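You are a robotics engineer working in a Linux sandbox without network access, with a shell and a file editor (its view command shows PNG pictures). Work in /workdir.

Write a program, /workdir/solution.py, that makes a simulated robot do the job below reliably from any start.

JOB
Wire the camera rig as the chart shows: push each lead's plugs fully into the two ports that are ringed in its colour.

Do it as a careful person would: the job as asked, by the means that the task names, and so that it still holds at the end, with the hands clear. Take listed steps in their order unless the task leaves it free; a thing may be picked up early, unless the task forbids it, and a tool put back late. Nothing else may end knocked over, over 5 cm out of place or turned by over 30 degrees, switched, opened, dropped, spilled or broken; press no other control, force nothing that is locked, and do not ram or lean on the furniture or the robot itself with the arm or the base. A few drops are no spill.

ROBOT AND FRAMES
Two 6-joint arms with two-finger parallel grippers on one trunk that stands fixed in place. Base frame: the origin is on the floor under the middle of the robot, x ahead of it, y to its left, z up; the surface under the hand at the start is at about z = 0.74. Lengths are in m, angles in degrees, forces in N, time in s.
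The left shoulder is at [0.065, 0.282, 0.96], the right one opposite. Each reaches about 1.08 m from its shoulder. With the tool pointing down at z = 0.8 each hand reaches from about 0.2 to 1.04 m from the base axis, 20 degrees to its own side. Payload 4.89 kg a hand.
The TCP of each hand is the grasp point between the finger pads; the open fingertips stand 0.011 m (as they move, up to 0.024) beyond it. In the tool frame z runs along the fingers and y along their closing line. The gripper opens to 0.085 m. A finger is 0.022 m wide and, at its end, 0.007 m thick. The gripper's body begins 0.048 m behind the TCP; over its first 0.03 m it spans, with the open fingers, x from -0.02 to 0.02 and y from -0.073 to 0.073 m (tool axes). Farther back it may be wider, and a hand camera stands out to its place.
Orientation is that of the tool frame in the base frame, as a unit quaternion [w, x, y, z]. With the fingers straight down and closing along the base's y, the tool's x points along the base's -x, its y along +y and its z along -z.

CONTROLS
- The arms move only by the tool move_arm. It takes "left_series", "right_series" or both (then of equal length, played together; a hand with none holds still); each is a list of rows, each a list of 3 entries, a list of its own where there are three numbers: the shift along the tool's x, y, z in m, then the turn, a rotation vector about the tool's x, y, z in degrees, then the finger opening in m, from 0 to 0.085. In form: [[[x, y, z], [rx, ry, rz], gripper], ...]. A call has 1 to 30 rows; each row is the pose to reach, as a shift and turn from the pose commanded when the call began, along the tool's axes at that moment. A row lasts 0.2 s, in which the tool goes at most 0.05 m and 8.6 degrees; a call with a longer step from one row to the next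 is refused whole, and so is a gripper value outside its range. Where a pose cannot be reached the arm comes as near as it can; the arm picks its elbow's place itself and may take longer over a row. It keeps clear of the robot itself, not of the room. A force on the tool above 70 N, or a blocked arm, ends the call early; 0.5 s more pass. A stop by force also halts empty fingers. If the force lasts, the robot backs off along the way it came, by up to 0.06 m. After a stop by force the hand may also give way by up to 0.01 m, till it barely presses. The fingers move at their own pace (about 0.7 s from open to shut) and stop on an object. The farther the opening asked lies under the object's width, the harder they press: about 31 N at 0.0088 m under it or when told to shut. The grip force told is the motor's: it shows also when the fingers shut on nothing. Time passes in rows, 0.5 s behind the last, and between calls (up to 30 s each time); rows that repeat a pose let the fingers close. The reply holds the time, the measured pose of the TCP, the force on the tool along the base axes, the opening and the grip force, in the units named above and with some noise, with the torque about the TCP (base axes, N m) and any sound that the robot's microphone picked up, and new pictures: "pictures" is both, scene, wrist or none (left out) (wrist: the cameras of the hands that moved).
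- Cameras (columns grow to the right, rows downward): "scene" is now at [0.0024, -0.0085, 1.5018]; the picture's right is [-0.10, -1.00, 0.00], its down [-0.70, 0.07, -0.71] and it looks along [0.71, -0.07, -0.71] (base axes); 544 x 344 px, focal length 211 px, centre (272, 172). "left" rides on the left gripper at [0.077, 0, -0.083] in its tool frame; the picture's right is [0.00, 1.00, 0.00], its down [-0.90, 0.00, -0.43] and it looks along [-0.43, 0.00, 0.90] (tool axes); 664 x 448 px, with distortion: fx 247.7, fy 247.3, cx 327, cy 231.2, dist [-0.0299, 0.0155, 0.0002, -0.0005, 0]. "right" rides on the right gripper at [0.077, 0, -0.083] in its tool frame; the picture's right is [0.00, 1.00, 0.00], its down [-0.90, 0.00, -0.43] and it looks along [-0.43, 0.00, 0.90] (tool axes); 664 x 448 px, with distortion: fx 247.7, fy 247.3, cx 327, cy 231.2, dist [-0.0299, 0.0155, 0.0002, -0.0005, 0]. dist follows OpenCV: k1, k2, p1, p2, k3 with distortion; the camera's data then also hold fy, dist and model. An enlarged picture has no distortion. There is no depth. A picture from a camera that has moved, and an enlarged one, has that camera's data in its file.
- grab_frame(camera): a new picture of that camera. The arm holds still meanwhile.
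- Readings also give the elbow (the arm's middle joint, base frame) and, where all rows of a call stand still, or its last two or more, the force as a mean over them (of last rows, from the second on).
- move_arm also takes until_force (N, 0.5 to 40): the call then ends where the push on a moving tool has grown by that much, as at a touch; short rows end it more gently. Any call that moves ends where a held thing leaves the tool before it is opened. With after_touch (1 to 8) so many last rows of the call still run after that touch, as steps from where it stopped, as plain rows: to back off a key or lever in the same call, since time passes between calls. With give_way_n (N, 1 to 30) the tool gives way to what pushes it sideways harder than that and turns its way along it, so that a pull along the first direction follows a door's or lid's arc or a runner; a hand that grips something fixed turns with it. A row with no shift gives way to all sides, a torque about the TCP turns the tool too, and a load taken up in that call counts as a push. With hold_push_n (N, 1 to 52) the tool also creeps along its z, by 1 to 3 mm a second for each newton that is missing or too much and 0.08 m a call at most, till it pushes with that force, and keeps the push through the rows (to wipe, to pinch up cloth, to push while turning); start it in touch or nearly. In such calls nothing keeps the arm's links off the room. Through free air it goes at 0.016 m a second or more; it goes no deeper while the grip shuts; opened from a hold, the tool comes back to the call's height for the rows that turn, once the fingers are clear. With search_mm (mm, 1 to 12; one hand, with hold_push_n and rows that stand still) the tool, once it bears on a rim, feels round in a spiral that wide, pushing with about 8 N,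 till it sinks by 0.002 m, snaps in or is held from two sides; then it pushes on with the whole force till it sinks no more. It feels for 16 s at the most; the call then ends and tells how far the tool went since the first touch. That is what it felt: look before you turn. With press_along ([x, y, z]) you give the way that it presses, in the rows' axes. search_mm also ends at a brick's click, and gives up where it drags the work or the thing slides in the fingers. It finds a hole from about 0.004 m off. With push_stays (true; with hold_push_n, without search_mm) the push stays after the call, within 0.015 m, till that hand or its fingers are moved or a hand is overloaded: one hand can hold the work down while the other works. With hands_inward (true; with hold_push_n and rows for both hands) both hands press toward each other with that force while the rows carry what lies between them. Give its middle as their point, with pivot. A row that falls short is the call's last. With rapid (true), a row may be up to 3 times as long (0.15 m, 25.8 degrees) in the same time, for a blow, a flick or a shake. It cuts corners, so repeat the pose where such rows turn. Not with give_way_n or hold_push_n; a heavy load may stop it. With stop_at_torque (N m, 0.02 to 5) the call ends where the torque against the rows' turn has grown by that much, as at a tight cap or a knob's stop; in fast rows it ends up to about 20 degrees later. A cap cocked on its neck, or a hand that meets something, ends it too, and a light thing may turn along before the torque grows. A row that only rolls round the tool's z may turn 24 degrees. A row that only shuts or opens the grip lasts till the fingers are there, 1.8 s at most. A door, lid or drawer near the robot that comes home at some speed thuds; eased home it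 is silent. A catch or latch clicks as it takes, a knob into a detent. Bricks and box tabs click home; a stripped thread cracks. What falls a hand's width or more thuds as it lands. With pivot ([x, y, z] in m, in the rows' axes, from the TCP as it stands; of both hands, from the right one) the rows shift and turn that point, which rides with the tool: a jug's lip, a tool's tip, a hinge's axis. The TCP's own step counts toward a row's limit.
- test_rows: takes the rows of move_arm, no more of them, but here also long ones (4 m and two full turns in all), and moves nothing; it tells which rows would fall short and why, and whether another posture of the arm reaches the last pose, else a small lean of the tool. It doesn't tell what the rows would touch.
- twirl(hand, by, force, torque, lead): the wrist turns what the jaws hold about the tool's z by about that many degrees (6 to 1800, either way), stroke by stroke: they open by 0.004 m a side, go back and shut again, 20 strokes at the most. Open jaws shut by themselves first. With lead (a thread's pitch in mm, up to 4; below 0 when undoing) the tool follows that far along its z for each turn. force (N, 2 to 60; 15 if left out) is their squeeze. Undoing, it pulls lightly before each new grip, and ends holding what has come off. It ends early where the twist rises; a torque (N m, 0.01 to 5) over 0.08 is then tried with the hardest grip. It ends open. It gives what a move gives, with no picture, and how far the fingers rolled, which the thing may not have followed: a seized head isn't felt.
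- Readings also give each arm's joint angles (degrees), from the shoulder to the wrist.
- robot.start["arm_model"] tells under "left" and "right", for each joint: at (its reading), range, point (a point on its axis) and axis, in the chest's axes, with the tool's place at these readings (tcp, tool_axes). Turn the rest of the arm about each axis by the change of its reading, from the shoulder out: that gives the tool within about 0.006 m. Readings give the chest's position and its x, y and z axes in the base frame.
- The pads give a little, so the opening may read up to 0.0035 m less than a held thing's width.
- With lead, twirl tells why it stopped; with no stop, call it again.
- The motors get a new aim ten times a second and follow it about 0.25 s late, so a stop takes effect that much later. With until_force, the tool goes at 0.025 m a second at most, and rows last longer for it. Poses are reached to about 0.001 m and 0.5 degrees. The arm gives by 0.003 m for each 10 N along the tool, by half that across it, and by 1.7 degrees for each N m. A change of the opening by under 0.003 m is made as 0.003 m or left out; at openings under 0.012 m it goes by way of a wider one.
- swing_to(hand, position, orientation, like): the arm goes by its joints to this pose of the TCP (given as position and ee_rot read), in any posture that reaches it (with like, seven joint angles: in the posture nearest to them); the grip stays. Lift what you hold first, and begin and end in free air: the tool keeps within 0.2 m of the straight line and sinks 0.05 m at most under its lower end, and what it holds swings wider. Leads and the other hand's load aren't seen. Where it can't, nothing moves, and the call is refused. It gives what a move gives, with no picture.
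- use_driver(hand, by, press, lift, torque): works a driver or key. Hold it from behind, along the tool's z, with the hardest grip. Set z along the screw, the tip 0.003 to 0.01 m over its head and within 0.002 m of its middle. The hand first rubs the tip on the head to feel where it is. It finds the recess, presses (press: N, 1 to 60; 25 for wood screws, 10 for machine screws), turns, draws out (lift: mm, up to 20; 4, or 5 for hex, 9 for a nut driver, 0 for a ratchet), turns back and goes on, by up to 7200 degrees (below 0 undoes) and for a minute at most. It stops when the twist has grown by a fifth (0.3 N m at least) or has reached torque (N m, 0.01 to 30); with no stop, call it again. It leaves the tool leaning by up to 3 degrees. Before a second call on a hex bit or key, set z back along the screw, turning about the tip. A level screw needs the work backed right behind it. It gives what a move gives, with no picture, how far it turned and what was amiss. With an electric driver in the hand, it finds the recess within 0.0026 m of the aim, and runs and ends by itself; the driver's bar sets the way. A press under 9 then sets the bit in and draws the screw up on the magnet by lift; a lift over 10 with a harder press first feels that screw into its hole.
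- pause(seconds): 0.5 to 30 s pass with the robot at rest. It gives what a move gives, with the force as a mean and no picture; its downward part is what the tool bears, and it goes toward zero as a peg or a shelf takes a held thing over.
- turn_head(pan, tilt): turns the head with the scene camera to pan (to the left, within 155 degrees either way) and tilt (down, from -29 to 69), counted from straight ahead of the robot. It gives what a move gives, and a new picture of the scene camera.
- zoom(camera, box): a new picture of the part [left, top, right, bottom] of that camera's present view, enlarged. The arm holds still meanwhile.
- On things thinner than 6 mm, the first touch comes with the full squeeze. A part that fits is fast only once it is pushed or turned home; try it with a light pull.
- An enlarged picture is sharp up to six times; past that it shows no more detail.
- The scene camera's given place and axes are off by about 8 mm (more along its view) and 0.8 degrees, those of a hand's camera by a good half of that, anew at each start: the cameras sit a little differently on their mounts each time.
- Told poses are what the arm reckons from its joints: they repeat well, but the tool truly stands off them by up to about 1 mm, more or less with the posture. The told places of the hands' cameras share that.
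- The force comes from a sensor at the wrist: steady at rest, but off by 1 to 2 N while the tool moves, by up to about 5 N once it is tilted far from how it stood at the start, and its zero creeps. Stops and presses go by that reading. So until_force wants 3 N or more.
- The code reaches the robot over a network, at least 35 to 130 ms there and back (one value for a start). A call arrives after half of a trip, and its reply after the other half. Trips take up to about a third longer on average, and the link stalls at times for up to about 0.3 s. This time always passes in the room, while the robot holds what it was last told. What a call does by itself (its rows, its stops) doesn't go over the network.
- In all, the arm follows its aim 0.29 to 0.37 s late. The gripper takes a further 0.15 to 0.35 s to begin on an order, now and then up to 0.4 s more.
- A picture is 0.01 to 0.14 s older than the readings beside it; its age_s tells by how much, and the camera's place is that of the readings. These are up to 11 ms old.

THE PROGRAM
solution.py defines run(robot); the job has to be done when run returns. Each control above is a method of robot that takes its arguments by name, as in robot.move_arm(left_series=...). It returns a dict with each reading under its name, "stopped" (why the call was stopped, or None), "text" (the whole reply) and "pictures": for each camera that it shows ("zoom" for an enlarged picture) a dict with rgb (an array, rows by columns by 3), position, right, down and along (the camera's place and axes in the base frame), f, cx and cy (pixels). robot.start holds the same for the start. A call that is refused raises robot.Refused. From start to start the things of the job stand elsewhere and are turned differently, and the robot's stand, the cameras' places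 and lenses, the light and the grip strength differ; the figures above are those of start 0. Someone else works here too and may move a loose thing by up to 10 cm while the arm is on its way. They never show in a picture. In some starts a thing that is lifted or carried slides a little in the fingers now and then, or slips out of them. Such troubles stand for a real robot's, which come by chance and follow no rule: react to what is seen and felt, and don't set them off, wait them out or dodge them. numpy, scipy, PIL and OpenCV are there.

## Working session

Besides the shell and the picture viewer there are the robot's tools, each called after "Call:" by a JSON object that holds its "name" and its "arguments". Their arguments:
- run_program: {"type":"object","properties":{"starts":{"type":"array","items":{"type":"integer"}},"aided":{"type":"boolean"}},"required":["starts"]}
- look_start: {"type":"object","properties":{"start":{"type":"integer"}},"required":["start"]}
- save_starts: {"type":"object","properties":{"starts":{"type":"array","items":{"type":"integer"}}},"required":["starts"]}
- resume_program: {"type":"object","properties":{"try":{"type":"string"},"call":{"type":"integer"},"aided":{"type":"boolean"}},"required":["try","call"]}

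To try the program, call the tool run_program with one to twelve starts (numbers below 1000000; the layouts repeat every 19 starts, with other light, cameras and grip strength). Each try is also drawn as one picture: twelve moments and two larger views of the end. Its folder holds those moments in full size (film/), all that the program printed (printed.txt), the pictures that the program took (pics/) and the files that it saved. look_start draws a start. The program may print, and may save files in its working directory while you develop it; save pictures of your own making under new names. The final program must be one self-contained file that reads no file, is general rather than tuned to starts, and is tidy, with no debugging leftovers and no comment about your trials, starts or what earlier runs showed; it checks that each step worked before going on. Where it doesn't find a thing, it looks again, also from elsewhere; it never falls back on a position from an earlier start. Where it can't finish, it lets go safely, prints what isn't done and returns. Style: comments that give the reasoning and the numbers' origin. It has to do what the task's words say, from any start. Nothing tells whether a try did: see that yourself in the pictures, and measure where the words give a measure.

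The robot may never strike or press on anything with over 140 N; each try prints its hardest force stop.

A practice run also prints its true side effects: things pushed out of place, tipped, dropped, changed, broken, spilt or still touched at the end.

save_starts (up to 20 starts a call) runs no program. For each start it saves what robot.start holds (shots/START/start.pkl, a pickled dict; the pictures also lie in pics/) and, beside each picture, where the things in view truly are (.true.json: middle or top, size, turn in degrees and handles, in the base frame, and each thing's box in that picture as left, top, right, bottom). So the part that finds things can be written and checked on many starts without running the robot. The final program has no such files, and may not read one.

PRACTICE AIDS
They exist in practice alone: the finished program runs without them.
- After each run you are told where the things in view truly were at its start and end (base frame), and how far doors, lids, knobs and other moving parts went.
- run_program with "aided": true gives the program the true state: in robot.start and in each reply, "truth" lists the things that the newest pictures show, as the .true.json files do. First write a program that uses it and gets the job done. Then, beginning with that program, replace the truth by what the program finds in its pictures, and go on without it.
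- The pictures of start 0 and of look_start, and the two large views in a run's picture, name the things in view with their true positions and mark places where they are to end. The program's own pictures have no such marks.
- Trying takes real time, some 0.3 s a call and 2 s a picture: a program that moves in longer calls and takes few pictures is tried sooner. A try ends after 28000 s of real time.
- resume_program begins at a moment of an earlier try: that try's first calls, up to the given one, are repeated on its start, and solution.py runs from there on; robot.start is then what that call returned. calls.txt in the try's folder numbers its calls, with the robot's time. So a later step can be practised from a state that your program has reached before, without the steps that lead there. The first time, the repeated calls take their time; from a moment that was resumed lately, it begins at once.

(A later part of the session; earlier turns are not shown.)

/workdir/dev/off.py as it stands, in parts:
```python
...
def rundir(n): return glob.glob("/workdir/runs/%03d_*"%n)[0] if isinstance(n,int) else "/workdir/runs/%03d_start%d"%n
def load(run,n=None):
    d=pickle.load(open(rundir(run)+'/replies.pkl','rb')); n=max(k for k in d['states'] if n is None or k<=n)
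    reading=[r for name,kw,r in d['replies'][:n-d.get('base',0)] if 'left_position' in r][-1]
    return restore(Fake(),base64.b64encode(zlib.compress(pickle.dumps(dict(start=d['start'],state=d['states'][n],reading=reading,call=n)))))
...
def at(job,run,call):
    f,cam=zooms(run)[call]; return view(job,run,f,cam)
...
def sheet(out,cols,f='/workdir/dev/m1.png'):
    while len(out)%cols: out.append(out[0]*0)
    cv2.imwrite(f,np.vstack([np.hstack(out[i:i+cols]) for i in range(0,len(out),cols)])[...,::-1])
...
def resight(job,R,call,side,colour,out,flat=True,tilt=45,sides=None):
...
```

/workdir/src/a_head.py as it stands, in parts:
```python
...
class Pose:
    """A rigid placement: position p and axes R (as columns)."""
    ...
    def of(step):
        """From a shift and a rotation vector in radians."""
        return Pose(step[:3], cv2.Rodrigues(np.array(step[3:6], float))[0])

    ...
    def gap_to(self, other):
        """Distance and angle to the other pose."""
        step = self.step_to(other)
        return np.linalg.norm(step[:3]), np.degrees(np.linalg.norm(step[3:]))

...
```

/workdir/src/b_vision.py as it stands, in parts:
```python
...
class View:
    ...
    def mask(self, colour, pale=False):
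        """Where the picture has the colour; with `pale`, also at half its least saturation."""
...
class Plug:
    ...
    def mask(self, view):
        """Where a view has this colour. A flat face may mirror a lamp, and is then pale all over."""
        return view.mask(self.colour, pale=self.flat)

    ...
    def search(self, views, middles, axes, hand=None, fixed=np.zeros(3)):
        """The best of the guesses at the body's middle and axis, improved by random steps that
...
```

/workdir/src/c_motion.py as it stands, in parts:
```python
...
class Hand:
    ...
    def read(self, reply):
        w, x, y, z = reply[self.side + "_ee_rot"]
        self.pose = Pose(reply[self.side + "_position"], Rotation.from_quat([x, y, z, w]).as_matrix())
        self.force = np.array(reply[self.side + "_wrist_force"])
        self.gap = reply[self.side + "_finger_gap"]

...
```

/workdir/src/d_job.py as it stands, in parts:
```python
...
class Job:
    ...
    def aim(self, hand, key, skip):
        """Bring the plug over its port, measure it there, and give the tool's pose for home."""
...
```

Call:
{"name": "run_program", "arguments": {"starts": [1,8,4,7,10,12,13,14,15,16,17,18]}}

```text
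start 1: the program ran to its end; ended at 545 s after 363 calls; force stops 0; side effects: none; picture: runs/013_start1/film.png
truly, at the start (base frame, m): blue lead middle [0.717, 0.361, 0.746]; blue plug middle [0.6, 0.382, 0.75], turned -91.0 degrees; blue plug middle [0.599, 0.342, 0.75], turned -91.0 degrees; yellow lead middle [0.716, 0.279, 0.746]; yellow plug middle [0.596, 0.3, 0.75], turned -91.0 degrees; yellow plug middle [0.596, 0.26, 0.75], turned -91.0 degrees; purple lead middle [0.715, 0.197, 0.746]; purple plug middle [0.598, 0.218, 0.75], turned -91.0 degrees; purple plug middle [0.597, 0.178, 0.75], turned -91.0 degrees; red lead middle [0.712, -0.289, 0.746]; red plug middle [0.594, -0.271, 0.75], turned -89.0 degrees; red plug middle [0.595, -0.311, 0.75], turned -89.0 degrees; orange lead middle [0.714, -0.371, 0.746]; orange plug middle [0.593, -0.353, 0.75], turned -89.0 degrees; orange plug middle [0.594, -0.393, 0.75], turned -89.0 degrees; green lead middle [0.715, -0.453, 0.746]
truly, at the end (base frame, m): blue lead middle [0.74, 0.078, 0.863]; blue plug middle [0.675, 0.072, 0.795], turned 88.0 degrees; blue plug middle [0.79, 0.094, 0.807], turned -92.0 degrees; yellow lead middle [0.733, 0.058, 0.858]; yellow plug middle [0.671, -0.016, 0.792], turned -155.0 degrees; yellow plug middle [0.788, 0.05, 0.804], turned -91.0 degrees; purple lead middle [0.744, 0.007, 0.854]; purple plug middle [0.668, -0.103, 0.794], turned -165.0 degrees; purple plug middle [0.786, -0.01, 0.812], turned -93.0 degrees; red lead middle [0.769, -0.159, 0.853]; red plug middle [0.783, -0.074, 0.8], turned -93.0 degrees; red plug middle [0.667, -0.148, 0.794], turned -18.0 degrees; orange lead middle [0.728, -0.151, 0.814]; orange plug middle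 [0.781, -0.134, 0.804], turned -92.0 degrees; orange plug middle [0.67, -0.06, 0.792], turned -29.0 degrees; green lead middle [0.739, -0.088, 0.811]
ALL HOME

start 8: the program ran to its end; ended at 616 s after 379 calls; force stops 0; side effects: none; picture: runs/013_start8/film.png
truly, at the start (base frame, m): blue lead middle [0.792, 0.47, 0.746]; blue plug middle [0.674, 0.485, 0.75], turned -87.0 degrees; blue plug middle [0.676, 0.445, 0.75], turned -87.0 degrees; yellow lead middle [0.796, 0.389, 0.746]; yellow plug middle [0.675, 0.403, 0.75], turned -87.0 degrees; yellow plug middle [0.677, 0.363, 0.75], turned -87.0 degrees; purple lead middle [0.8, 0.307, 0.746]; purple plug middle [0.681, 0.321, 0.75], turned -87.0 degrees; purple plug middle [0.683, 0.281, 0.75], turned -87.0 degrees; red lead middle [0.812, -0.184, 0.746]; red plug middle [0.694, -0.171, 0.75], turned -87.0 degrees; red plug middle [0.696, -0.211, 0.75], turned -87.0 degrees; orange lead middle [0.817, -0.266, 0.746]; orange plug middle [0.696, -0.253, 0.75], turned -87.0 degrees; orange plug middle [0.699, -0.293, 0.75], turned -87.0 degrees; green lead middle [0.822, -0.348, 0.746]
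truly, at the end (base frame, m): blue lead middle [0.849, 0.195, 0.882]; blue plug middle [0.786, 0.172, 0.795], turned 90.0 degrees; blue plug middle [0.9, 0.199, 0.807], turned -89.0 degrees; yellow lead middle [0.834, 0.159, 0.88]; yellow plug middle [0.786, 0.084, 0.792], turned -161.0 degrees; yellow plug middle [0.9, 0.155, 0.804], turned -86.0 degrees; purple lead middle [0.844, 0.108, 0.868]; purple plug middle [0.786, -0.003, 0.794], turned -166.0 degrees; purple plug middle [0.9, 0.095, 0.812], turned -90.0 degrees; red lead middle [0.892, -0.056, 0.824]; red plug middle [0.901, 0.031, 0.8], turned -94.0 degrees; red plug middle [0.787, -0.048, 0.794], turned -37.0 degrees; orange lead middle [0.85, -0.053, 0.845]; orange plug middle [0.901, -0.029, 0.804], turned -94.0 degrees; orange plug middle [0.787, 0.04, 0.792], turned -17.0 degrees; green lead middle [0.857, 0.014, 0.811]
ALL HOME

start 4: the program ran to its end; ended at 529 s after 360 calls; force stops 0; side effects: none; picture: runs/013_start4/film.png
truly, at the start (base frame, m): blue lead middle [0.714, 0.364, 0.746]; blue plug middle [0.598, 0.391, 0.75], turned -93.0 degrees; blue plug middle [0.596, 0.351, 0.75], turned -93.0 degrees; yellow lead middle [0.709, 0.283, 0.746]; yellow plug middle [0.591, 0.309, 0.75], turned -93.0 degrees; yellow plug middle [0.588, 0.269, 0.75], turned -93.0 degrees; purple lead middle [0.705, 0.201, 0.746]; purple plug middle [0.588, 0.227, 0.75], turned -93.0 degrees; purple plug middle [0.586, 0.187, 0.75], turned -93.0 degrees; red lead middle [0.702, -0.302, 0.746]; red plug middle [0.585, -0.281, 0.75], turned -90.0 degrees; red plug middle [0.585, -0.321, 0.75], turned -90.0 degrees; orange lead middle [0.702, -0.384, 0.746]; orange plug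 middle [0.582, -0.363, 0.75], turned -90.0 degrees; orange plug middle [0.582, -0.403, 0.75], turned -90.0 degrees; green lead middle [0.701, -0.466, 0.746]
truly, at the end (base frame, m): blue lead middle [0.735, 0.077, 0.864]; blue plug middle [0.66, 0.05, 0.795], turned 92.0 degrees; blue plug middle [0.773, 0.08, 0.807], turned -87.0 degrees; yellow lead middle [0.708, 0.032, 0.862]; yellow plug middle [0.663, -0.038, 0.792], turned -155.0 degrees; yellow plug middle [0.775, 0.036, 0.804], turned -82.0 degrees; purple lead middle [0.735, -0.009, 0.853]; purple plug middle [0.667, -0.125, 0.794], turned -159.0 degrees; purple plug middle [0.777, -0.023, 0.812], turned -86.0 degrees; red lead middle [0.77, -0.174, 0.855]; red plug middle [0.779, -0.088, 0.8], turned -86.0 degrees; red plug middle [0.668, -0.169, 0.794], turned -11.0 degrees; orange lead middle [0.727, -0.169, 0.813]; orange plug middle [0.781, -0.147, 0.804], turned -90.0 degrees; orange plug middle [0.665, -0.082, 0.792], turned -16.0 degrees; green lead middle [0.736, -0.108, 0.811]
ALL HOME

start 7: the program ran to its end; ended at 540 s after 380 calls; force stops 0; side effects: none; picture: runs/013_start7/film.png
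truly, at the start (base frame, m): blue lead middle [0.756, 0.375, 0.746]; blue plug middle [0.639, 0.395, 0.75], turned -90.0 degrees; blue plug middle [0.639, 0.355, 0.75], turned -90.0 degrees; yellow lead middle [0.757, 0.293, 0.746]; yellow plug middle [0.637, 0.313, 0.75], turned -90.0 degrees; yellow plug middle [0.637, 0.273, 0.75], turned -90.0 degrees; purple lead middle [0.757, 0.211, 0.746]; purple plug middle [0.639, 0.231, 0.75], turned -90.0 degrees; purple plug middle [0.639, 0.191, 0.75], turned -90.0 degrees; red lead middle [0.763, -0.288, 0.746]; red plug middle [0.644, -0.273, 0.75], turned -88.0 degrees; red plug middle [0.646, -0.313, 0.75], turned -88.0 degrees; orange lead middle [0.766, -0.37, 0.746]; orange plug middle [0.646, -0.355, 0.75], turned -88.0 degrees; orange plug middle [0.647, -0.395, 0.75], turned -88.0 degrees; green lead middle [0.77, -0.452, 0.746]
truly, at the end (base frame, m): blue lead middle [0.741, 0.113, 0.899]; blue plug middle [0.683, 0.065, 0.795], turned -92.0 degrees; blue plug middle [0.797, 0.087, 0.807], turned -91.0 degrees; yellow lead middle [0.729, -0.004, 0.897]; yellow plug middle [0.68, -0.023, 0.792], turned -167.0 degrees; yellow plug middle [0.796, 0.043, 0.804], turned -90.0 degrees; purple lead middle [0.731, -0.042, 0.902]; purple plug middle [0.677, -0.111, 0.794], turned -162.0 degrees; purple plug middle [0.794, -0.017, 0.812], turned -92.0 degrees; red lead middle [0.777, -0.166, 0.86]; red plug middle [0.792, -0.081, 0.8], turned -93.0 degrees; red plug middle [0.675, -0.155, 0.794], turned -21.0 degrees; orange lead middle [0.732, -0.162, 0.827]; orange plug middle [0.789, -0.141, 0.804], turned -93.0 degrees; orange plug middle [0.678, -0.067, 0.792], turned -25.0 degrees; green lead middle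 [0.747, -0.096, 0.81]
ALL HOME

start 10: the program ran to its end; ended at 583 s after 395 calls; force stops 0; side effects: none; picture: runs/013_start10/film.png
truly, at the start (base frame, m): blue lead middle [0.7, 0.382, 0.746]; blue plug middle [0.582, 0.4, 0.75], turned -89.0 degrees; blue plug middle [0.583, 0.36, 0.75], turned -89.0 degrees; yellow lead middle [0.702, 0.3, 0.746]; yellow plug middle [0.582, 0.318, 0.75], turned -89.0 degrees; yellow plug middle [0.582, 0.278, 0.75], turned -89.0 degrees; purple lead middle [0.703, 0.218, 0.746]; purple plug middle [0.585, 0.236, 0.75], turned -89.0 degrees; purple plug middle [0.586, 0.196, 0.75], turned -89.0 degrees; red lead middle [0.717, -0.293, 0.746]; red plug middle [0.599, -0.273, 0.75], turned -90.0 degrees; red plug middle [0.599, -0.313, 0.75], turned -90.0 degrees; orange lead middle [0.717, -0.375, 0.746]; orange plug middle [0.597, -0.355, 0.75], turned -90.0 degrees; orange plug middle [0.597, -0.395, 0.75], turned -90.0 degrees; green lead middle [0.717, -0.457, 0.746]
truly, at the end (base frame, m): blue lead middle [0.747, 0.065, 0.884]; blue plug middle [0.691, 0.048, 0.795], turned 89.0 degrees; blue plug middle [0.805, 0.072, 0.807], turned -91.0 degrees; yellow lead middle [0.734, 0.035, 0.879]; yellow plug middle [0.69, -0.04, 0.792], turned -168.0 degrees; yellow plug middle [0.805, 0.028, 0.804], turned -87.0 degrees; purple lead middle [0.744, -0.017, 0.866]; purple plug middle [0.689, -0.127, 0.794], turned -148.0 degrees; purple plug middle [0.804, -0.032, 0.812], turned -87.0 degrees; red lead middle [0.791, -0.181, 0.854]; red plug middle [0.803, -0.096, 0.8], turned -88.0 degrees; red plug middle [0.688, -0.172, 0.794], turned -18.0 degrees; orange lead middle [0.733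, -0.156, 0.845]; orange plug middle [0.802, -0.156, 0.804], turned -95.0 degrees; orange plug middle [0.689, -0.084, 0.792], turned -26.0 degrees; green lead middle [0.759, -0.112, 0.81]
the hub's purple plug: the plug slipped from the fingers
ALL HOME

start 12: the program ran to its end; ended at 602 s after 398 calls; force stops 0; side effects: none; picture: runs/013_start12/film.png
truly, at the start (base frame, m): blue lead middle [0.759, 0.515, 0.746]; blue plug middle [0.641, 0.531, 0.75], turned -88.0 degrees; blue plug middle [0.642, 0.491, 0.75], turned -88.0 degrees; yellow lead middle [0.762, 0.433, 0.746]; yellow plug middle [0.642, 0.449, 0.75], turned -88.0 degrees; yellow plug middle [0.643, 0.409, 0.75], turned -88.0 degrees; purple lead middle [0.765, 0.351, 0.746]; purple plug middle [0.647, 0.367, 0.75], turned -88.0 degrees; purple plug middle [0.648, 0.327, 0.75], turned -88.0 degrees; red lead middle [0.759, -0.143, 0.746]; red plug middle [0.641, -0.13, 0.75], turned -87.0 degrees; red plug middle [0.643, -0.17, 0.75], turned -87.0 degrees; orange lead middle [0.764, -0.225, 0.746]; orange plug middle [0.643, -0.212, 0.75], turned -87.0 degrees; orange plug middle [0.646, -0.252, 0.75], turned -87.0 degrees; green lead middle [0.769, -0.307, 0.746]
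truly, at the end (base frame, m): blue lead middle [0.817, 0.209, 0.856]; blue plug middle [0.757, 0.22, 0.795], turned 87.0 degrees; blue plug middle [0.871, 0.241, 0.807], turned -90.0 degrees; yellow lead middle [0.835, 0.124, 0.88]; yellow plug middle [0.753, 0.132, 0.792], turned -171.0 degrees; yellow plug middle [0.87, 0.197, 0.804], turned -94.0 degrees; purple lead middle [0.83, 0.152, 0.85]; purple plug middle [0.75, 0.045, 0.794], turned -162.0 degrees; purple plug middle [0.867, 0.138, 0.812], turned -91.0 degrees; red lead middle [0.854, -0.013, 0.847]; red plug middle [0.865, 0.074, 0.8], turned -94.0 degrees; red plug middle [0.748, 0.0, 0.794], turned -36.0 degrees; orange lead middle [0.825, 0.002, 0.813]; orange plug middle [0.751, 0.088, 0.792], turned -180.0 degrees; orange plug middle [0.862, 0.014, 0.804], turned -96.0 degrees; green lead middle [0.821, 0.059, 0.812]
ALL HOME

start 13: the program ran to its end; ended at 554 s after 349 calls; force stops 0; side effects: none; picture: runs/013_start13/film.png
truly, at the start (base frame, m): blue lead middle [0.713, 0.371, 0.746]; blue plug middle [0.597, 0.394, 0.75], turned -91.0 degrees; blue plug middle [0.596, 0.354, 0.75], turned -91.0 degrees; yellow lead middle [0.712, 0.29, 0.746]; yellow plug middle [0.592, 0.312, 0.75], turned -91.0 degrees; yellow plug middle [0.592, 0.272, 0.75], turned -91.0 degrees; purple lead middle [0.71, 0.208, 0.746]; purple plug middle [0.593, 0.23, 0.75], turned -91.0 degrees; purple plug middle [0.592, 0.19, 0.75], turned -91.0 degrees; red lead middle [0.71, -0.295, 0.746]; red plug middle [0.593, -0.273, 0.75], turned -91.0 degrees; red plug middle [0.592, -0.314, 0.75], turned -91.0 degrees; orange lead middle [0.708, -0.377, 0.746]; orange plug middle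 [0.589, -0.355, 0.75], turned -91.0 degrees; orange plug middle [0.588, -0.395, 0.75], turned -91.0 degrees; green lead middle [0.707, -0.46, 0.746]
truly, at the end (base frame, m): blue lead middle [0.708, 0.047, 0.858]; blue plug middle [0.647, 0.058, 0.795], turned 88.0 degrees; blue plug middle [0.762, 0.081, 0.807], turned -90.0 degrees; yellow lead middle [0.727, -0.036, 0.882]; yellow plug middle [0.645, -0.03, 0.792], turned -161.0 degrees; yellow plug middle [0.761, 0.037, 0.804], turned -92.0 degrees; purple lead middle [0.721, -0.01, 0.852]; purple plug middle [0.643, -0.117, 0.794], turned -161.0 degrees; purple plug middle [0.759, -0.022, 0.812], turned -89.0 degrees; red lead middle [0.742, -0.171, 0.863]; red plug middle [0.758, -0.087, 0.8], turned -99.0 degrees; red plug middle [0.642, -0.162, 0.794], turned -17.0 degrees; orange lead middle [0.701, -0.169, 0.829]; orange plug middle [0.756, -0.146, 0.804], turned -94.0 degrees; orange plug middle [0.644, -0.074, 0.792], turned -28.0 degrees; green lead middle [0.682, -0.106, 0.864]
ALL HOME

start 14: the program ran to its end; ended at 585 s after 375 calls; force stops 0; side effects: none; picture: runs/013_start14/film.png
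truly, at the start (base frame, m): blue lead middle [0.704, 0.409, 0.746]; blue plug middle [0.586, 0.423, 0.75], turned -87.0 degrees; blue plug middle [0.588, 0.384, 0.75], turned -87.0 degrees; yellow lead middle [0.709, 0.328, 0.746]; yellow plug middle [0.588, 0.341, 0.75], turned -87.0 degrees; yellow plug middle [0.59, 0.301, 0.75], turned -87.0 degrees; purple lead middle [0.713, 0.246, 0.746]; purple plug middle [0.594, 0.26, 0.75], turned -87.0 degrees; purple plug middle [0.597, 0.22, 0.75], turned -87.0 degrees; red lead middle [0.717, -0.243, 0.746]; red plug middle [0.599, -0.223, 0.75], turned -90.0 degrees; red plug middle [0.599, -0.263, 0.75], turned -90.0 degrees; orange lead middle [0.717, -0.325, 0.746]; orange plug middle [0.597, -0.305, 0.75], turned -90.0 degrees; orange plug middle [0.597, -0.345, 0.75], turned -90.0 degrees; green lead middle [0.717, -0.407, 0.746]
truly, at the end (base frame, m): blue lead middle [0.697, 0.102, 0.851]; blue plug middle [0.633, 0.105, 0.795], turned 87.0 degrees; blue plug middle [0.748, 0.124, 0.807], turned -92.0 degrees; yellow lead middle [0.691, 0.085, 0.84]; yellow plug middle [0.629, 0.017, 0.792], turned -160.0 degrees; yellow plug middle [0.746, 0.081, 0.804], turned -92.0 degrees; purple lead middle [0.706, 0.038, 0.847]; purple plug middle [0.624, -0.07, 0.794], turned -166.0 degrees; purple plug middle [0.743, 0.021, 0.812], turned -94.0 degrees; red lead middle [0.723, -0.127, 0.86]; red plug middle [0.74, -0.043, 0.8], turned -90.0 degrees; red plug middle [0.622, -0.115, 0.794], turned -24.0 degrees; orange lead middle [0.677, -0.124, 0.825]; orange plug middle [0.736, -0.103, 0.804], turned -96.0 degrees; orange plug middle [0.626, -0.027, 0.792], turned -24.0 degrees; green lead middle [0.667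, -0.077, 0.818]
ALL HOME

start 15: the program ran to its end; ended at 591 s after 400 calls; force stops 0; side effects: none; picture: runs/013_start15/film.png
truly, at the start (base frame, m): blue lead middle [0.749, 0.478, 0.746]; blue plug middle [0.632, 0.496, 0.75], turned -89.0 degrees; blue plug middle [0.632, 0.457, 0.75], turned -89.0 degrees; yellow lead middle [0.751, 0.396, 0.746]; yellow plug middle [0.63, 0.414, 0.75], turned -89.0 degrees; yellow plug middle [0.631, 0.374, 0.75], turned -89.0 degrees; purple lead middle [0.752, 0.314, 0.746]; purple plug middle [0.634, 0.332, 0.75], turned -89.0 degrees; purple plug middle [0.634, 0.292, 0.75], turned -89.0 degrees; red lead middle [0.767, -0.185, 0.746]; red plug middle [0.648, -0.172, 0.75], turned -86.0 degrees; red plug middle [0.65, -0.212, 0.75], turned -87.0 degrees; orange lead middle [0.772, -0.266, 0.746]; orange plug middle [0.651, -0.254, 0.75], turned -86.0 degrees; orange plug middle [0.653, -0.294, 0.75], turned -87.0 degrees; green lead middle [0.776, -0.349, 0.746]
truly, at the end (base frame, m): blue lead middle [0.75, 0.133, 0.868]; blue plug middle [0.681, 0.17, 0.795], turned -91.0 degrees; blue plug middle [0.795, 0.195, 0.807], turned -90.0 degrees; yellow lead middle [0.713, 0.062, 0.844]; yellow plug middle [0.681, 0.082, 0.792], turned -150.0 degrees; yellow plug middle [0.795, 0.151, 0.804], turned -95.0 degrees; purple lead middle [0.724, 0.099, 0.847]; purple plug middle [0.68, -0.005, 0.794], turned -163.0 degrees; purple plug middle [0.795, 0.091, 0.812], turned -90.0 degrees; red lead middle [0.782, -0.058, 0.86]; red plug middle [0.794, 0.027, 0.8], turned -92.0 degrees; red plug middle [0.68, -0.05, 0.794], turned -21.0 degrees; orange lead middle [0.723, -0.031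, 0.84]; orange plug middle [0.794, -0.033, 0.804], turned -94.0 degrees; orange plug middle [0.681, 0.038, 0.792], turned -17.0 degrees; green lead middle [0.719, -0.01, 0.821]
ALL HOME

start 16: the program ran to its end; ended at 608 s after 396 calls; force stops 0; side effects: none; picture: runs/013_start16/film.png
truly, at the start (base frame, m): blue lead middle [0.701, 0.429, 0.746]; blue plug middle [0.583, 0.442, 0.75], turned -87.0 degrees; blue plug middle [0.585, 0.402, 0.75], turned -87.0 degrees; yellow lead middle [0.706, 0.347, 0.746]; yellow plug middle [0.585, 0.36, 0.75], turned -87.0 degrees; yellow plug middle [0.587, 0.32, 0.75], turned -87.0 degrees; purple lead middle [0.71, 0.265, 0.746]; purple plug middle [0.592, 0.278, 0.75], turned -87.0 degrees; purple plug middle [0.594, 0.239, 0.75], turned -87.0 degrees; red lead middle [0.707, -0.249, 0.746]; red plug middle [0.589, -0.232, 0.75], turned -89.0 degrees; red plug middle [0.59, -0.272, 0.75], turned -89.0 degrees; orange lead middle [0.709, -0.331, 0.746]; orange plug middle [0.588, -0.314, 0.75], turned -89.0 degrees; orange plug middle [0.589, -0.354, 0.75], turned -89.0 degrees; green lead middle [0.71, -0.413, 0.746]
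truly, at the end (base frame, m): blue lead middle [0.702, 0.159, 0.894]; blue plug middle [0.65, 0.1, 0.795], turned -87.0 degrees; blue plug middle [0.762, 0.133, 0.807], turned -86.0 degrees; yellow lead middle [0.707, 0.033, 0.899]; yellow plug middle [0.655, 0.012, 0.792], turned -158.0 degrees; yellow plug middle [0.764, 0.089, 0.804], turned -83.0 degrees; purple lead middle [0.71, -0.008, 0.903]; purple plug middle [0.66, -0.075, 0.794], turned -154.0 degrees; purple plug middle [0.768, 0.029, 0.812], turned -84.0 degrees; red lead middle [0.765, -0.124, 0.857]; red plug middle [0.772, -0.035, 0.8], turned -89.0 degrees; red plug middle [0.663, -0.119, 0.794], turned -36.0 degrees; orange lead middle [0.696, -0.102, 0.848]; orange plug middle [0.775, -0.095, 0.804], turned -90.0 degrees; orange plug middle [0.657, -0.031, 0.792], turned -14.0 degrees; green lead middle [0.729, -0.051, 0.809]
the hub's red plug: the plug and its ring could not be made out
ALL HOME

start 17: the program ran to its end; ended at 560 s after 371 calls; force stops 0; side effects: none; picture: runs/013_start17/film.png
truly, at the start (base frame, m): blue lead middle [0.694, 0.418, 0.746]; blue plug middle [0.576, 0.423, 0.75], turned -82.0 degrees; blue plug middle [0.581, 0.383, 0.75], turned -82.0 degrees; yellow lead middle [0.705, 0.337, 0.746]; yellow plug middle [0.584, 0.341, 0.75], turned -82.0 degrees; yellow plug middle [0.589, 0.302, 0.75], turned -82.0 degrees; purple lead middle [0.716, 0.256, 0.746]; purple plug middle [0.597, 0.26, 0.75], turned -82.0 degrees; purple plug middle [0.602, 0.221, 0.75], turned -82.0 degrees; red lead middle [0.71, -0.254, 0.746]; red plug middle [0.594, -0.224, 0.75], turned -95.0 degrees; red plug middle [0.591, -0.264, 0.75],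 turned -95.0 degrees; orange lead middle [0.703, -0.336, 0.746]; orange plug middle [0.585, -0.306, 0.75], turned -95.0 degrees; orange plug middle [0.582, -0.345, 0.75], turned -95.0 degrees; green lead middle [0.696, -0.418, 0.746]
truly, at the end (base frame, m): blue lead middle [0.745, 0.135, 0.868]; blue plug middle [0.672, 0.111, 0.795], turned 88.0 degrees; blue plug middle [0.787, 0.131, 0.807], turned -92.0 degrees; yellow lead middle [0.719, 0.095, 0.865]; yellow plug middle [0.668, 0.023, 0.792], turned -163.0 degrees; yellow plug middle [0.785, 0.087, 0.804], turned -89.0 degrees; purple lead middle [0.739, 0.047, 0.857]; purple plug middle [0.664, -0.064, 0.795], turned -160.0 degrees; purple plug middle [0.782, 0.027, 0.812], turned -93.0 degrees; red lead middle [0.762, -0.122, 0.858]; red plug middle [0.779, -0.037, 0.8], turned -91.0 degrees; red plug middle [0.661, -0.109, 0.794], turned -23.0 degrees; orange lead middle [0.72, -0.117, 0.823]; orange plug middle [0.776, -0.097, 0.804], turned -95.0 degrees; orange plug middle [0.666, -0.021, 0.792], turned -34.0 degrees; green lead middle [0.736, -0.05, 0.814]
the hub's green plug: as the plug is held, the hand cannot bring it to the port
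ALL HOME

start 18: the program ran to its end; ended at 652 s after 428 calls; force stops 0; side effects: none; picture: runs/013_start18/film.png
truly, at the start (base frame, m): blue lead middle [0.827, 0.458, 0.746]; blue plug middle [0.71, 0.477, 0.75], turned -90.0 degrees; blue plug middle [0.71, 0.437, 0.75], turned -90.0 degrees; yellow lead middle [0.828, 0.376, 0.746]; yellow plug middle [0.708, 0.395, 0.75], turned -90.0 degrees; yellow plug middle [0.708, 0.355, 0.75], turned -90.0 degrees; purple lead middle [0.829, 0.294, 0.746]; purple plug middle [0.711, 0.313, 0.75], turned -90.0 degrees; purple plug middle [0.711, 0.273, 0.75], turned -90.0 degrees; red lead middle [0.811, -0.185, 0.746]; red plug middle [0.693, -0.168, 0.75], turned -89.0 degrees; red plug middle [0.694, -0.208, 0.75], turned -89.0 degrees; orange lead middle [0.813, -0.267, 0.746]; orange plug middle [0.693, -0.25, 0.75], turned -89.0 degrees; orange plug middle [0.694, -0.29, 0.75], turned -89.0 degrees; green lead middle [0.815, -0.349, 0.746]
truly, at the end (base frame, m): blue lead middle [0.84, 0.171, 0.848]; blue plug middle [0.776, 0.168, 0.795], turned 92.0 degrees; blue plug middle [0.889, 0.198, 0.807], turned -86.0 degrees; yellow lead middle [0.838, 0.154, 0.845]; yellow plug middle [0.779, 0.08, 0.792], turned -153.0 degrees; yellow plug middle [0.891, 0.154, 0.804], turned -87.0 degrees; purple lead middle [0.856, 0.11, 0.845]; purple plug middle [0.783, -0.007, 0.794], turned -159.0 degrees; purple plug middle [0.893, 0.094, 0.812], turned -83.0 degrees; red lead middle [0.875, -0.057, 0.809]; red plug middle [0.895, 0.03, 0.8], turned -87.0 degrees; red plug middle [0.784, -0.052, 0.794], turned -35.0 degrees; orange lead middle [0.853, -0.055, 0.826]; orange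 plug middle [0.897, -0.03, 0.804], turned -89.0 degrees; orange plug middle [0.781, 0.036, 0.792], turned -26.0 degrees; green lead middle [0.852, 0.011, 0.811]
the hub's blue plug: the fingers met something over the plug
ALL HOME
```

```bash
cd /workdir && cat > dev/sum.py <<'E'
import sys,glob,re
# compact log: only blocks with a setback (or, with -v, several sightings / re-lays)
v='-v' in sys.argv
for d in [a for a in sys.argv[1:] if a!='-v']:
  for f in sorted(glob.glob('/workdir/runs/%s*/log.txt'%d)):
    print('==',f.split('/')[-2]); block=[]; after=False
    for l in open(f):
        l=l.rstrip()
        if not re.match(r' *\d+\.\d #',l) and 'Error' not in l: continue
        block.append(l)
        if re.search('DONE|SETBACK|MISSING',l):
            odd='SETBACK' in l or after or v and (sum(' sight ' in b for b in block)>1 or any(re.search('spot|rake',b) for b in block))
            after='SETBACK' in l
            if odd:
                for i,b in enumerate(block):
                    if 'register' in b or 'heard: snap' in b or 'changed by as muc' in b or re.search('ready grasp|any grasp',b) and 'lying2' in ''.join(block[i+1:i+2]): continue
                    if 'push left' in b and ('push left' in block[i+1] or 'snap' in b+block[i+1]): continue
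                    print(re.sub(r'mid \[.*?\] ','',b)[:150])
            elif 'MISSING' in l and '[]' not in l: print(l)
            block=[]
    for b in block: print(b[:150])
E
python3 dev/sum.py 013_start10 013_start16 013_start17 013_start18; grep -c " spot " runs/013*/log.txt | tr '\n' ' '; grep -h "standing" runs/013*/log.txt | awk '{print $4,$5,$7,$9}' | sort -k3 -n | awk 'NR<4{print} {a[NR]=$0} END{for(i=NR-5;i<=NR;i++)print a[i]}'
```

```text
== 013_start10
 455.6 #309 lying purple left rig [-19. 249.] tail -33 pitch -16 roll 0 share 1.00
 458.1 #311 lying2 purple rig [-20. 249.] tail -34 pitch -14 roll 0 share 0.99
 458.1 #311 ready grasp tilt 50 back 23.0 spare 8.1 depth 0.23
 461.5 #313 descent short 2.8 miss [0.2 0.6 2.8] z 12.7 [ 0.2 -0.3  2.3]
 475.7 #321 sight ('purple', 'hub') share 0.96 moved in hand [ 2.1 -0.7 -0. ] [-0.   8.2 -0. ] y -0.7 spare 6.5
 477.6 #324 sight ('purple', 'hub') share 0.98 moved in hand [-0.1  0.1  0. ] [-0.  -0.4  0. ] y -0.6 spare 6.6
 483.5 #328   push left 6.6 off [ 0.31 -0.15] F [0.6 1.  6.9] turn 0.36
 484.5 #329    call left 3 stopped in row 3 (left hand): the held thing left the tool; the comman [] F [0.9 0.9 0.1] gap 0.0
 484.5 #329 SETBACK the hub's purple plug the plug slipped from the fingers
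 492.8 #335 lying purple left rig [ 86. -22.] tail -122 pitch -6 roll 0 share 0.21
 492.8 #336 lying purple left rig [108. 120.] tail 72 pitch 32 roll 6 share 0.40
 497.9 #340 lying purple right rig [-12. -49.] tail 46 pitch -63 roll 0 share 0.98
 500.5 #342 lying2 purple rig [-12. -49.] tail 46 pitch -64 roll 0 share 0.98
 500.5 #342 ready grasp tilt 45 back 23.0 spare 7.4 depth 0.05
 503.9 #344 descent short -2.5 miss [ 0.9 -0.  -2.5] z 59.8 [-0.8  0.   0. ]
 513.7 #351 sight ('purple', 'hub') share 0.97 moved in hand [-0.8 -0.3  0.5] [ 0.   0.9 -0. ] y -0.3 spare 6.5
 526.0 #360 DONE ('purple', 'hub')
== 013_start16
 518.5 #340 lying red right rig [  -6. -221.] tail 32 pitch -9 roll 0 share 1.00
 521.3 #342 lying2 red rig [  -6. -222.] tail 32 pitch -5 roll 0 share 0.99
 521.3 #342 ready grasp tilt 50 back 19.0 spare 4.1 depth 0.00
 525.0 #344 descent short -1.9 miss [-0.3  0.1 -1.9] z 4.6 [-0.2  0.2  0.1]
 536.0 #351 sight ('red', 'hub') share 0.28 moved in hand [-5.8 -0.1 -0. ] [ -0.  -15.8   0. ] y -0.1 spare 8.4
 538.0 #354 sight ('red', 'hub') share 0.51 moved in hand [-4.1 -0.3 -0.4] [  0.  -11.8   0. ] y -0.3 spare 6.6
 540.6 #357 sight ('red', 'hub') share 0.58 moved in hand [-6.  -0.2 -0. ] [ -0.  -15.7  -0. ] y -0.2 spare 8.5
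 540.6 #357 SETBACK the hub's red plug the plug and its ring could not be made out
 547.2 #359 put down short 0.2
 555.7 #365 lying red right rig [  -4. -217.] tail 36 pitch -11 roll 0 share 1.00
 558.5 #367 lying2 red rig [  -4. -218.] tail 37 pitch -6 roll 0 share 0.98
 558.5 #367 ready grasp tilt 45 back 21.0 spare 5.4 depth 0.00
 562.0 #369 descent short -2.9 miss [ 0.3  0.4 -2.9] z 4.7 [ 0.3  0.4 -0.3]
 572.9 #376 sight ('red', 'hub') share 0.77 moved in hand [ 0.5 -0.1 -1.3] [-0.   0.9  0. ] y -0.1 spare 4.3
 585.8 #385 DONE ('red', 'hub')
== 013_start17
 260.8 #179 lying green right rig [  52. -341.] tail 44 pitch -1 roll 87 share 1.00
 263.6 #181 lying2 green rig [  52. -341.] tail 44 pitch -1 roll 88 share 0.90
 263.6 #181 any grasp (0, 14, np.float64(0.0)) least depth 0.00
 263.6 #181 spot rig [ -39. -340.] tail 33 pitch -0 roll 0 15
 267.5 #183 descent short -0.3 miss [-0.3 -0.1 -0.3] z 4.8 [ 1.  -0.3  0.2]
 275.5 #188 put down short 5.3
 279.9 #193 lying green right rig [ -40. -341.] tail 30 pitch -5 roll 85 share 0.98
 282.9 #195 lying2 green rig [ -40. -341.] tail 31 pitch -6 roll 84 share 0.95
 282.9 #195 ready grasp tilt 50 back 20.0 spare 4.9 depth 0.00
 286.5 #197 descent short -3.4 miss [-0.1  0.5 -3.4] z 4.9 [0.2 0.5 0.4]
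 299.5 #205 sight ('green', 'hub') share 0.91 moved in hand [  0.8  -1.4 -23.7] [-5.8 -0.  -0. ] y -0.8 spare -20.0
 299.5 #205 SETBACK the hub's green plug as the plug is held, the hand cannot bring it to the port
 309.7 #208 put down short 3.4
 316.6 #214 lying green right rig [ -38. -339.] tail 45 pitch -27 roll 2 share 0.98
 319.6 #216 lying2 green rig [ -38. -339.] tail 46 pitch -28 roll 1 share 0.93
 319.6 #216 ready grasp tilt 50 back 20.0 spare 5.1 depth 0.00
 323.2 #218 descent short -2.8 miss [ 0.8  0.5 -2.8] z 11.0 [ 0.8  0.6 -0.3]
 338.0 #226 sight ('green', 'hub') share 0.93 moved in hand [ 1.4  0.2 -1.4] [ 0.   0.8 -0. ] y 0.2 spare 3.7
 350.2 #235 DONE ('green', 'hub')
== 013_start18
 333.6 #219 lying blue left rig [ 48. 350.] tail -46 pitch -0 roll 86 share 1.00
 336.7 #221 lying2 blue rig [ 50. 351.] tail -46 pitch -1 roll 88 share 0.97
 336.7 #221 any grasp (0, 14, np.float64(0.0)) least depth 0.00
 336.7 #221 spot rig [-40. 340.] tail -33 pitch -0 roll 0 15
 340.8 #223 descent short 12.5 miss [-0.5 -4.9 12.5] z 20.0 [-0.7 -0.6  1.2]
 342.1 #224 SETBACK the hub's blue plug the fingers met something over the plug
 344.5 #227 lying blue left rig [ 48. 350.] tail -46 pitch -1 roll 86 share 1.00
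 347.5 #229 lying2 blue rig [ 50. 351.] tail -46 pitch -1 roll 88 share 1.00
 347.5 #229 any grasp (0, 14, np.float64(0.0)) least depth 0.00
 347.5 #229 spot rig [-40. 300.] tail -29 pitch -0 roll 0 15
 352.3 #231 descent short -2.7 miss [-0.1 -0.3 -2.7] z 4.7 [ 0.3 -0.2  1.8]
 360.4 #236 put down short 8.6
 365.1 #241 lying blue left rig [-36. 298.] tail -20 pitch 2 roll 87 share 1.00
 367.9 #243 lying2 blue rig [-36. 298.] tail -20 pitch 1 roll 89 share 0.99
 367.9 #243 ready grasp tilt 45 back 21.0 spare 5.4 depth 0.00
 371.6 #245 descent short -2.5 miss [ 0.1 -0.4 -2.5] z 4.5 [1.3 1.7 1.6]
 382.8 #252 sight ('blue', 'hub') share 0.92 moved in hand [-0.1 -0.8  0.6] [-0.3  0.  -0. ] y 0.1 spare 6.1
 396.1 #261 DONE ('blue', 'hub')
runs/013_start1/log.txt:1 runs/013_start10/log.txt:2 runs/013_start12/log.txt:4 runs/013_start13/log.txt:1 runs/013_start14/log.txt:3 runs/013_start15/log.txt:4 runs/013_start16/log.txt:2 runs/013_start17/log.txt:1 runs/013_start18/log.txt:6 runs/013_start4/log.txt:1 runs/013_start7/log.txt:3 runs/013_start8/log.txt:3 ('red', 'device') -0.4 1.33
('yellow', 'device') -0.4 1.68
('orange', 'device') -0.2 1.78
('green', 'hub') 1.2 2.08
('green', 'hub') 1.2 2.29
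('blue', 'hub') 1.3 2.00
('green', 'hub') 1.3 2.18
('yellow', 'device') 1.3 1.10
('blue', 'device') 1.5 1.23
```

View /workdir/runs/013_start10/film.png

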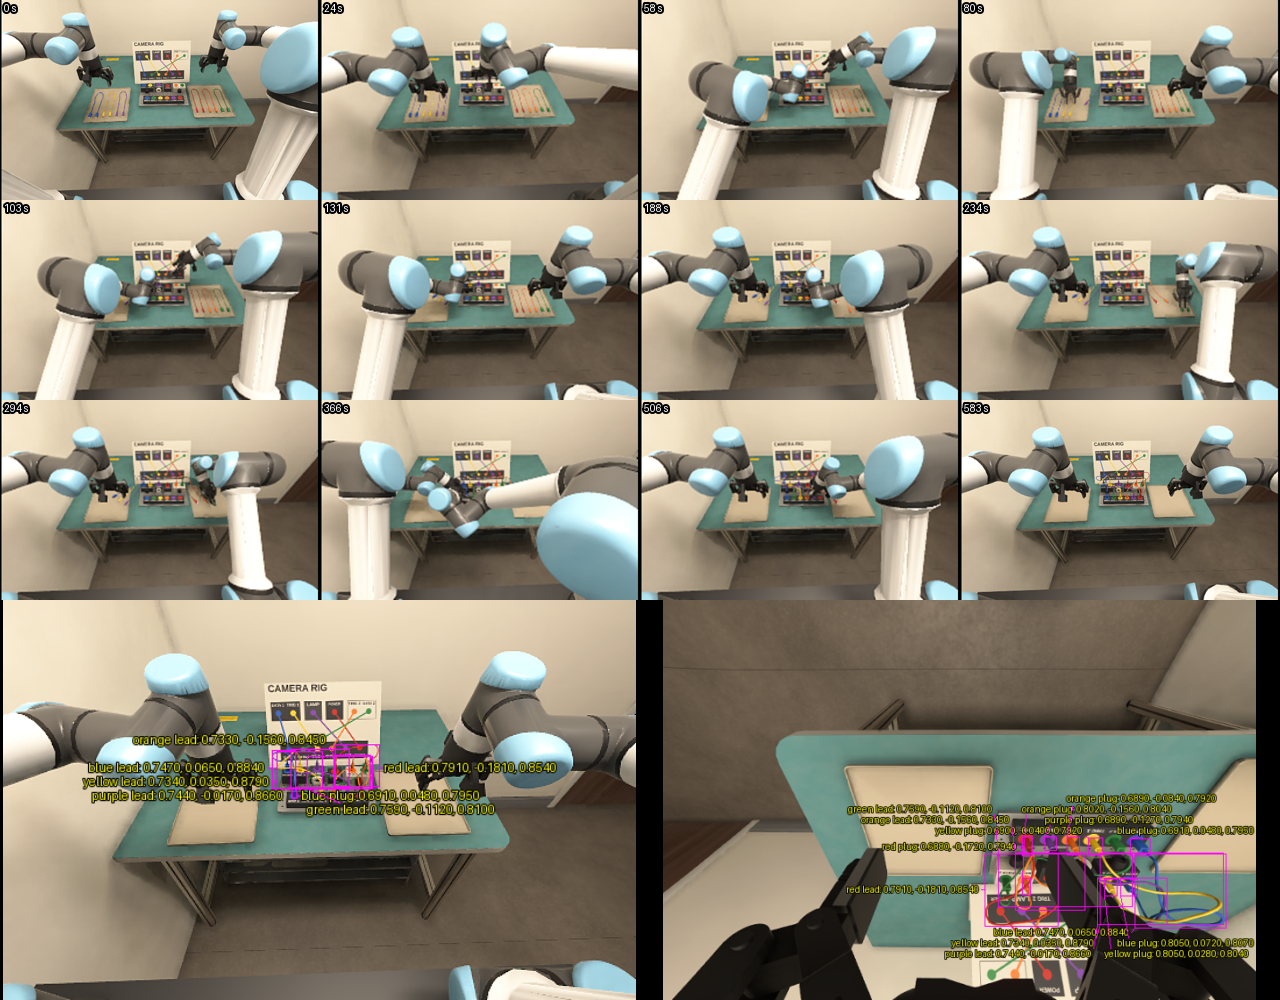

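```bash
cd /workdir && cat > dev/t9.py <<'E'
exec(open('/workdir/dev/off.py').read())
out=[]
job=load((13,17),205); resight(job,(13,17),205,'right','green',out,False,50)
job=load((13,16),351); resight(job,(13,16),357,'right','red',out,True,50,sides=[350,353,356])
sheet(out,3)
d=pickle.load(open(rundir((13,18))+'/replies.pkl','rb'))
for c in (222,223,224):
    n,kw,r=d['replies'][c-1]; print(c,len(kw['left_series']),kw['left_series'][-1],r['left_position'],r['left_wrist_force'],r['left_joint angles'],r['stopped'],r['clock'])
E
python3 dev/t9.py 2>&1 | grep -v register
```

```text
205 share 0.91 tip in tool [-2.96 -0.75 22.  ] angle 44.4 spare -20.0
357 share 0.48 tip in tool [ 4.81 -0.4  46.39] angle 64.9 spare 8.1
222 7 [[-0.0025864098622787987, 0.0024387130154830986, 0.042638669368364995], [-0.018756944946327327, -40.383467915301104, 0.053151982144852096], 0.01946493977644821] [0.817, 0.4047, 0.7836] [-0.2, 0.1, -0.2] [-9.2, 48.5, 0.0, 74.9, 123.2, 89.4, -55.7] None 339.6
223 5 [[0.0034313865904203812, 0.004418474479570371, 0.018956476863424575], [0.0, 0.0, 0.0], 0.01946493977644821] [0.8175, 0.4052, 0.7833] [-0.7, -0.6, 1.2] [-9.3, 48.5, 0.0, 74.9, 123.3, 89.4, -55.7] stopped in row 3 (left hand): the force on the tool changed by as much as was asked; the commanded pose now lies on the row's line, as far along as the tool got 340.8
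224 3 [[-0.00022851976243866448, -0.0002284597519968476, -0.02999825969718733], [0.0, 0.0, 0.0], 0.01946493977644821] [0.8169, 0.4047, 0.8134] [0.1, 0.2, 0.3] [-9.2, 46.2, 0.0, 74.1, 120.2, 89.4, -55.7] None 342.1
```

View /workdir/dev/m1.png

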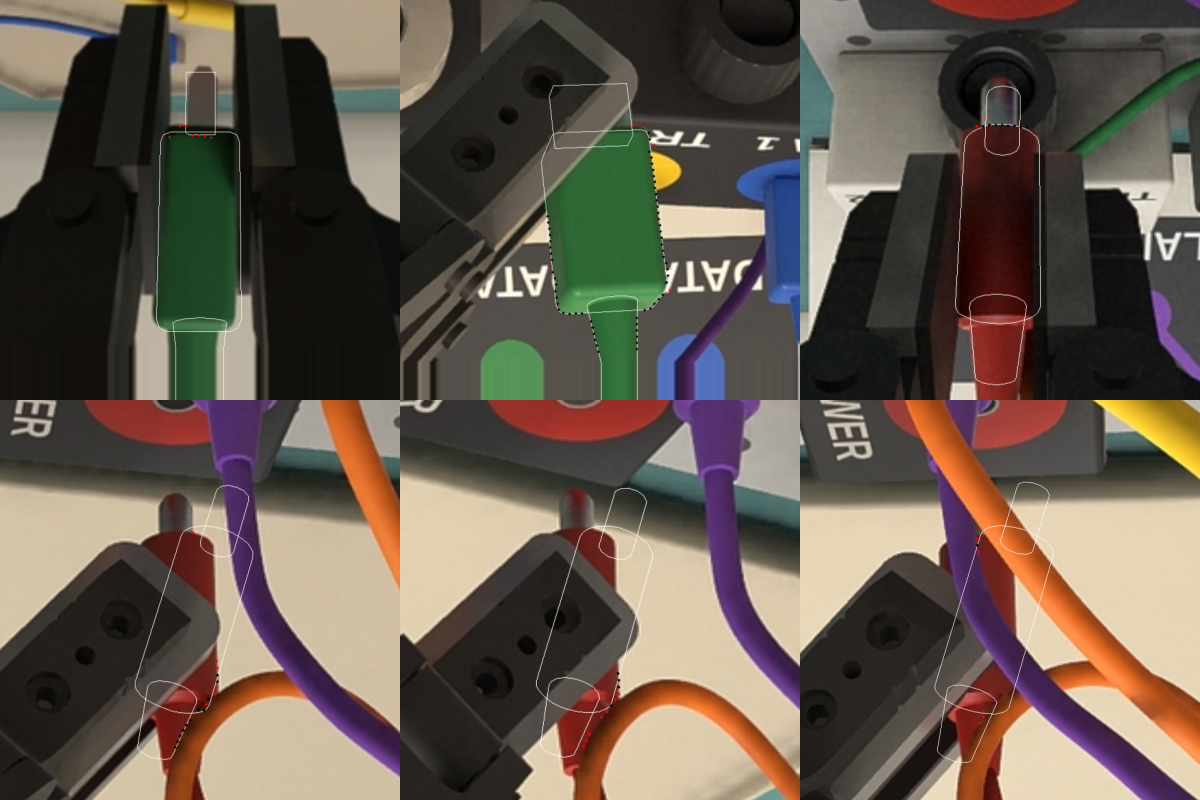

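```bash
cd /workdir && cat > dev/lag.py <<'E'
exec(open('/workdir/dev/off.py').read())
import sys
res=[]
for f in sorted(glob.glob('/workdir/runs/%s*/replies.pkl'%sys.argv[1])):
    d=pickle.load(open(f,'rb')); aim={}
    def P(r,s):
        w,x,y,z=r[s+'_ee_rot']; return Pose(r[s+'_position'],Rotation.from_quat([x,y,z,w]).as_matrix())
    for s in('left','right'): aim[s]=P(d['start'],s)
    for i,(n,kw,r) in enumerate(d['replies']):
        if n!='move_arm': continue
        s='left' if 'left_series' in kw else 'right'; rows=kw[s+'_series']; row=rows[-1]
        aim[s]=aim[s]@Pose.of(np.r_[row[0],np.radians(row[1])]); p=P(r,s)
        if r['stopped'] or 'out of reach' in r['text']: aim[s]=p; continue
        g=aim[s].gap_to(p)
        if np.linalg.norm(r[s+'_wrist_force'])<5: res.append((round(g[0]*1000,1),round(g[1],2),f.split('/')[-2],i+1,s,len(rows),rows[-1]==rows[-2] if len(rows)>1 else None,((p.p-aim[s].p)*1000).round(1),r[s+'_wrist_force']))
a=np.array([r[0] for r in res]); print(len(a),np.percentile(a,[50,90,99,100]))
for r in sorted(res,key=lambda r:-r[0])[:14]: print(r)
E
python3 dev/lag.py 013; cat > dev/t9.py <<'E'
exec(open('/workdir/dev/off.py').read())
out=[]
job=load((13,16),351)
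for c in (350,353,356):
    v=at(job,(13,16),c); im=(v.rgb*255).astype(np.uint8); m=v.mask('red')
    out+=[im,np.where(m[...,None]>0,255,im//2).astype(np.uint8)]
out=[cv2.resize(o,None,fx=.75,fy=.75,interpolation=cv2.INTER_AREA) for o in out]
sheet(out[0::2]+out[1::2],3)
E
python3 dev/t9.py
```

```text
2852 [0.6 1.4 3.6 6.3]
(np.float64(6.3), np.float64(0.69), '013_start18', 222, 'left', 7, True, array([-1. , -5.4, -3.2]), [-0.2, 0.1, -0.2])
(np.float64(6.1), np.float64(0.66), '013_start18', 220, 'left', 9, True, array([-1.5, -5.1, -2.9]), [-0.2, 1.2, -1.2])
(np.float64(5.8), np.float64(1.12), '013_start8', 315, 'left', 23, False, array([-4.5, -3.5, -1.2]), [-0.6, -0.9, 1.1])
(np.float64(5.8), np.float64(1.12), '013_start8', 316, 'left', 4, True, array([-4.5, -3.4, -1.3]), [-0.2, -0.1, 0.3])
(np.float64(5.6), np.float64(1.11), '013_start8', 320, 'left', 4, True, array([-4.6, -2.7, -1.7]), [-0.5, -1.4, 0.7])
(np.float64(5.4), np.float64(1.02), '013_start8', 356, 'left', 12, True, array([-3. , -4.5,  0.2]), [0.1, -2.6, 1.9])
(np.float64(5.2), np.float64(1.02), '013_start8', 321, 'left', 3, True, array([-4.4, -2.4, -1.1]), [-0.8, -1.3, 0.1])
(np.float64(5.2), np.float64(1.24), '013_start8', 322, 'left', 3, True, array([-4.3, -2.9, -0.5]), [0.1, 0.6, 2.3])
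(np.float64(5.1), np.float64(1.25), '013_start8', 305, 'left', 13, True, array([ 2. , -4.2,  2.2]), [0.7, -0.6, -0.3])
(np.float64(5.1), np.float64(1.29), '013_start8', 329, 'left', 3, True, array([-4.3, -2.6, -0.9]), [-1.2, -1.5, 0.6])
(np.float64(4.9), np.float64(1.21), '013_start8', 370, 'left', 12, True, array([-3.4, -3.6,  0.4]), [-1.0, -0.7, 1.0])
(np.float64(4.9), np.float64(1.19), '013_start8', 372, 'left', 8, True, array([-1.4, -4.5,  1.6]), [-0.6, -2.4, 1.3])
(np.float64(4.6), np.float64(0.72), '013_start18', 217, 'left', 9, True, array([-0.3, -3.8, -2.4]), [0.1, -0.3, -0.3])
(np.float64(4.3), np.float64(1.11), '013_start8', 290, 'left', 12, True, array([-1.4, -4. ,  0.6]), [0.6, -2.6, 1.9])
```

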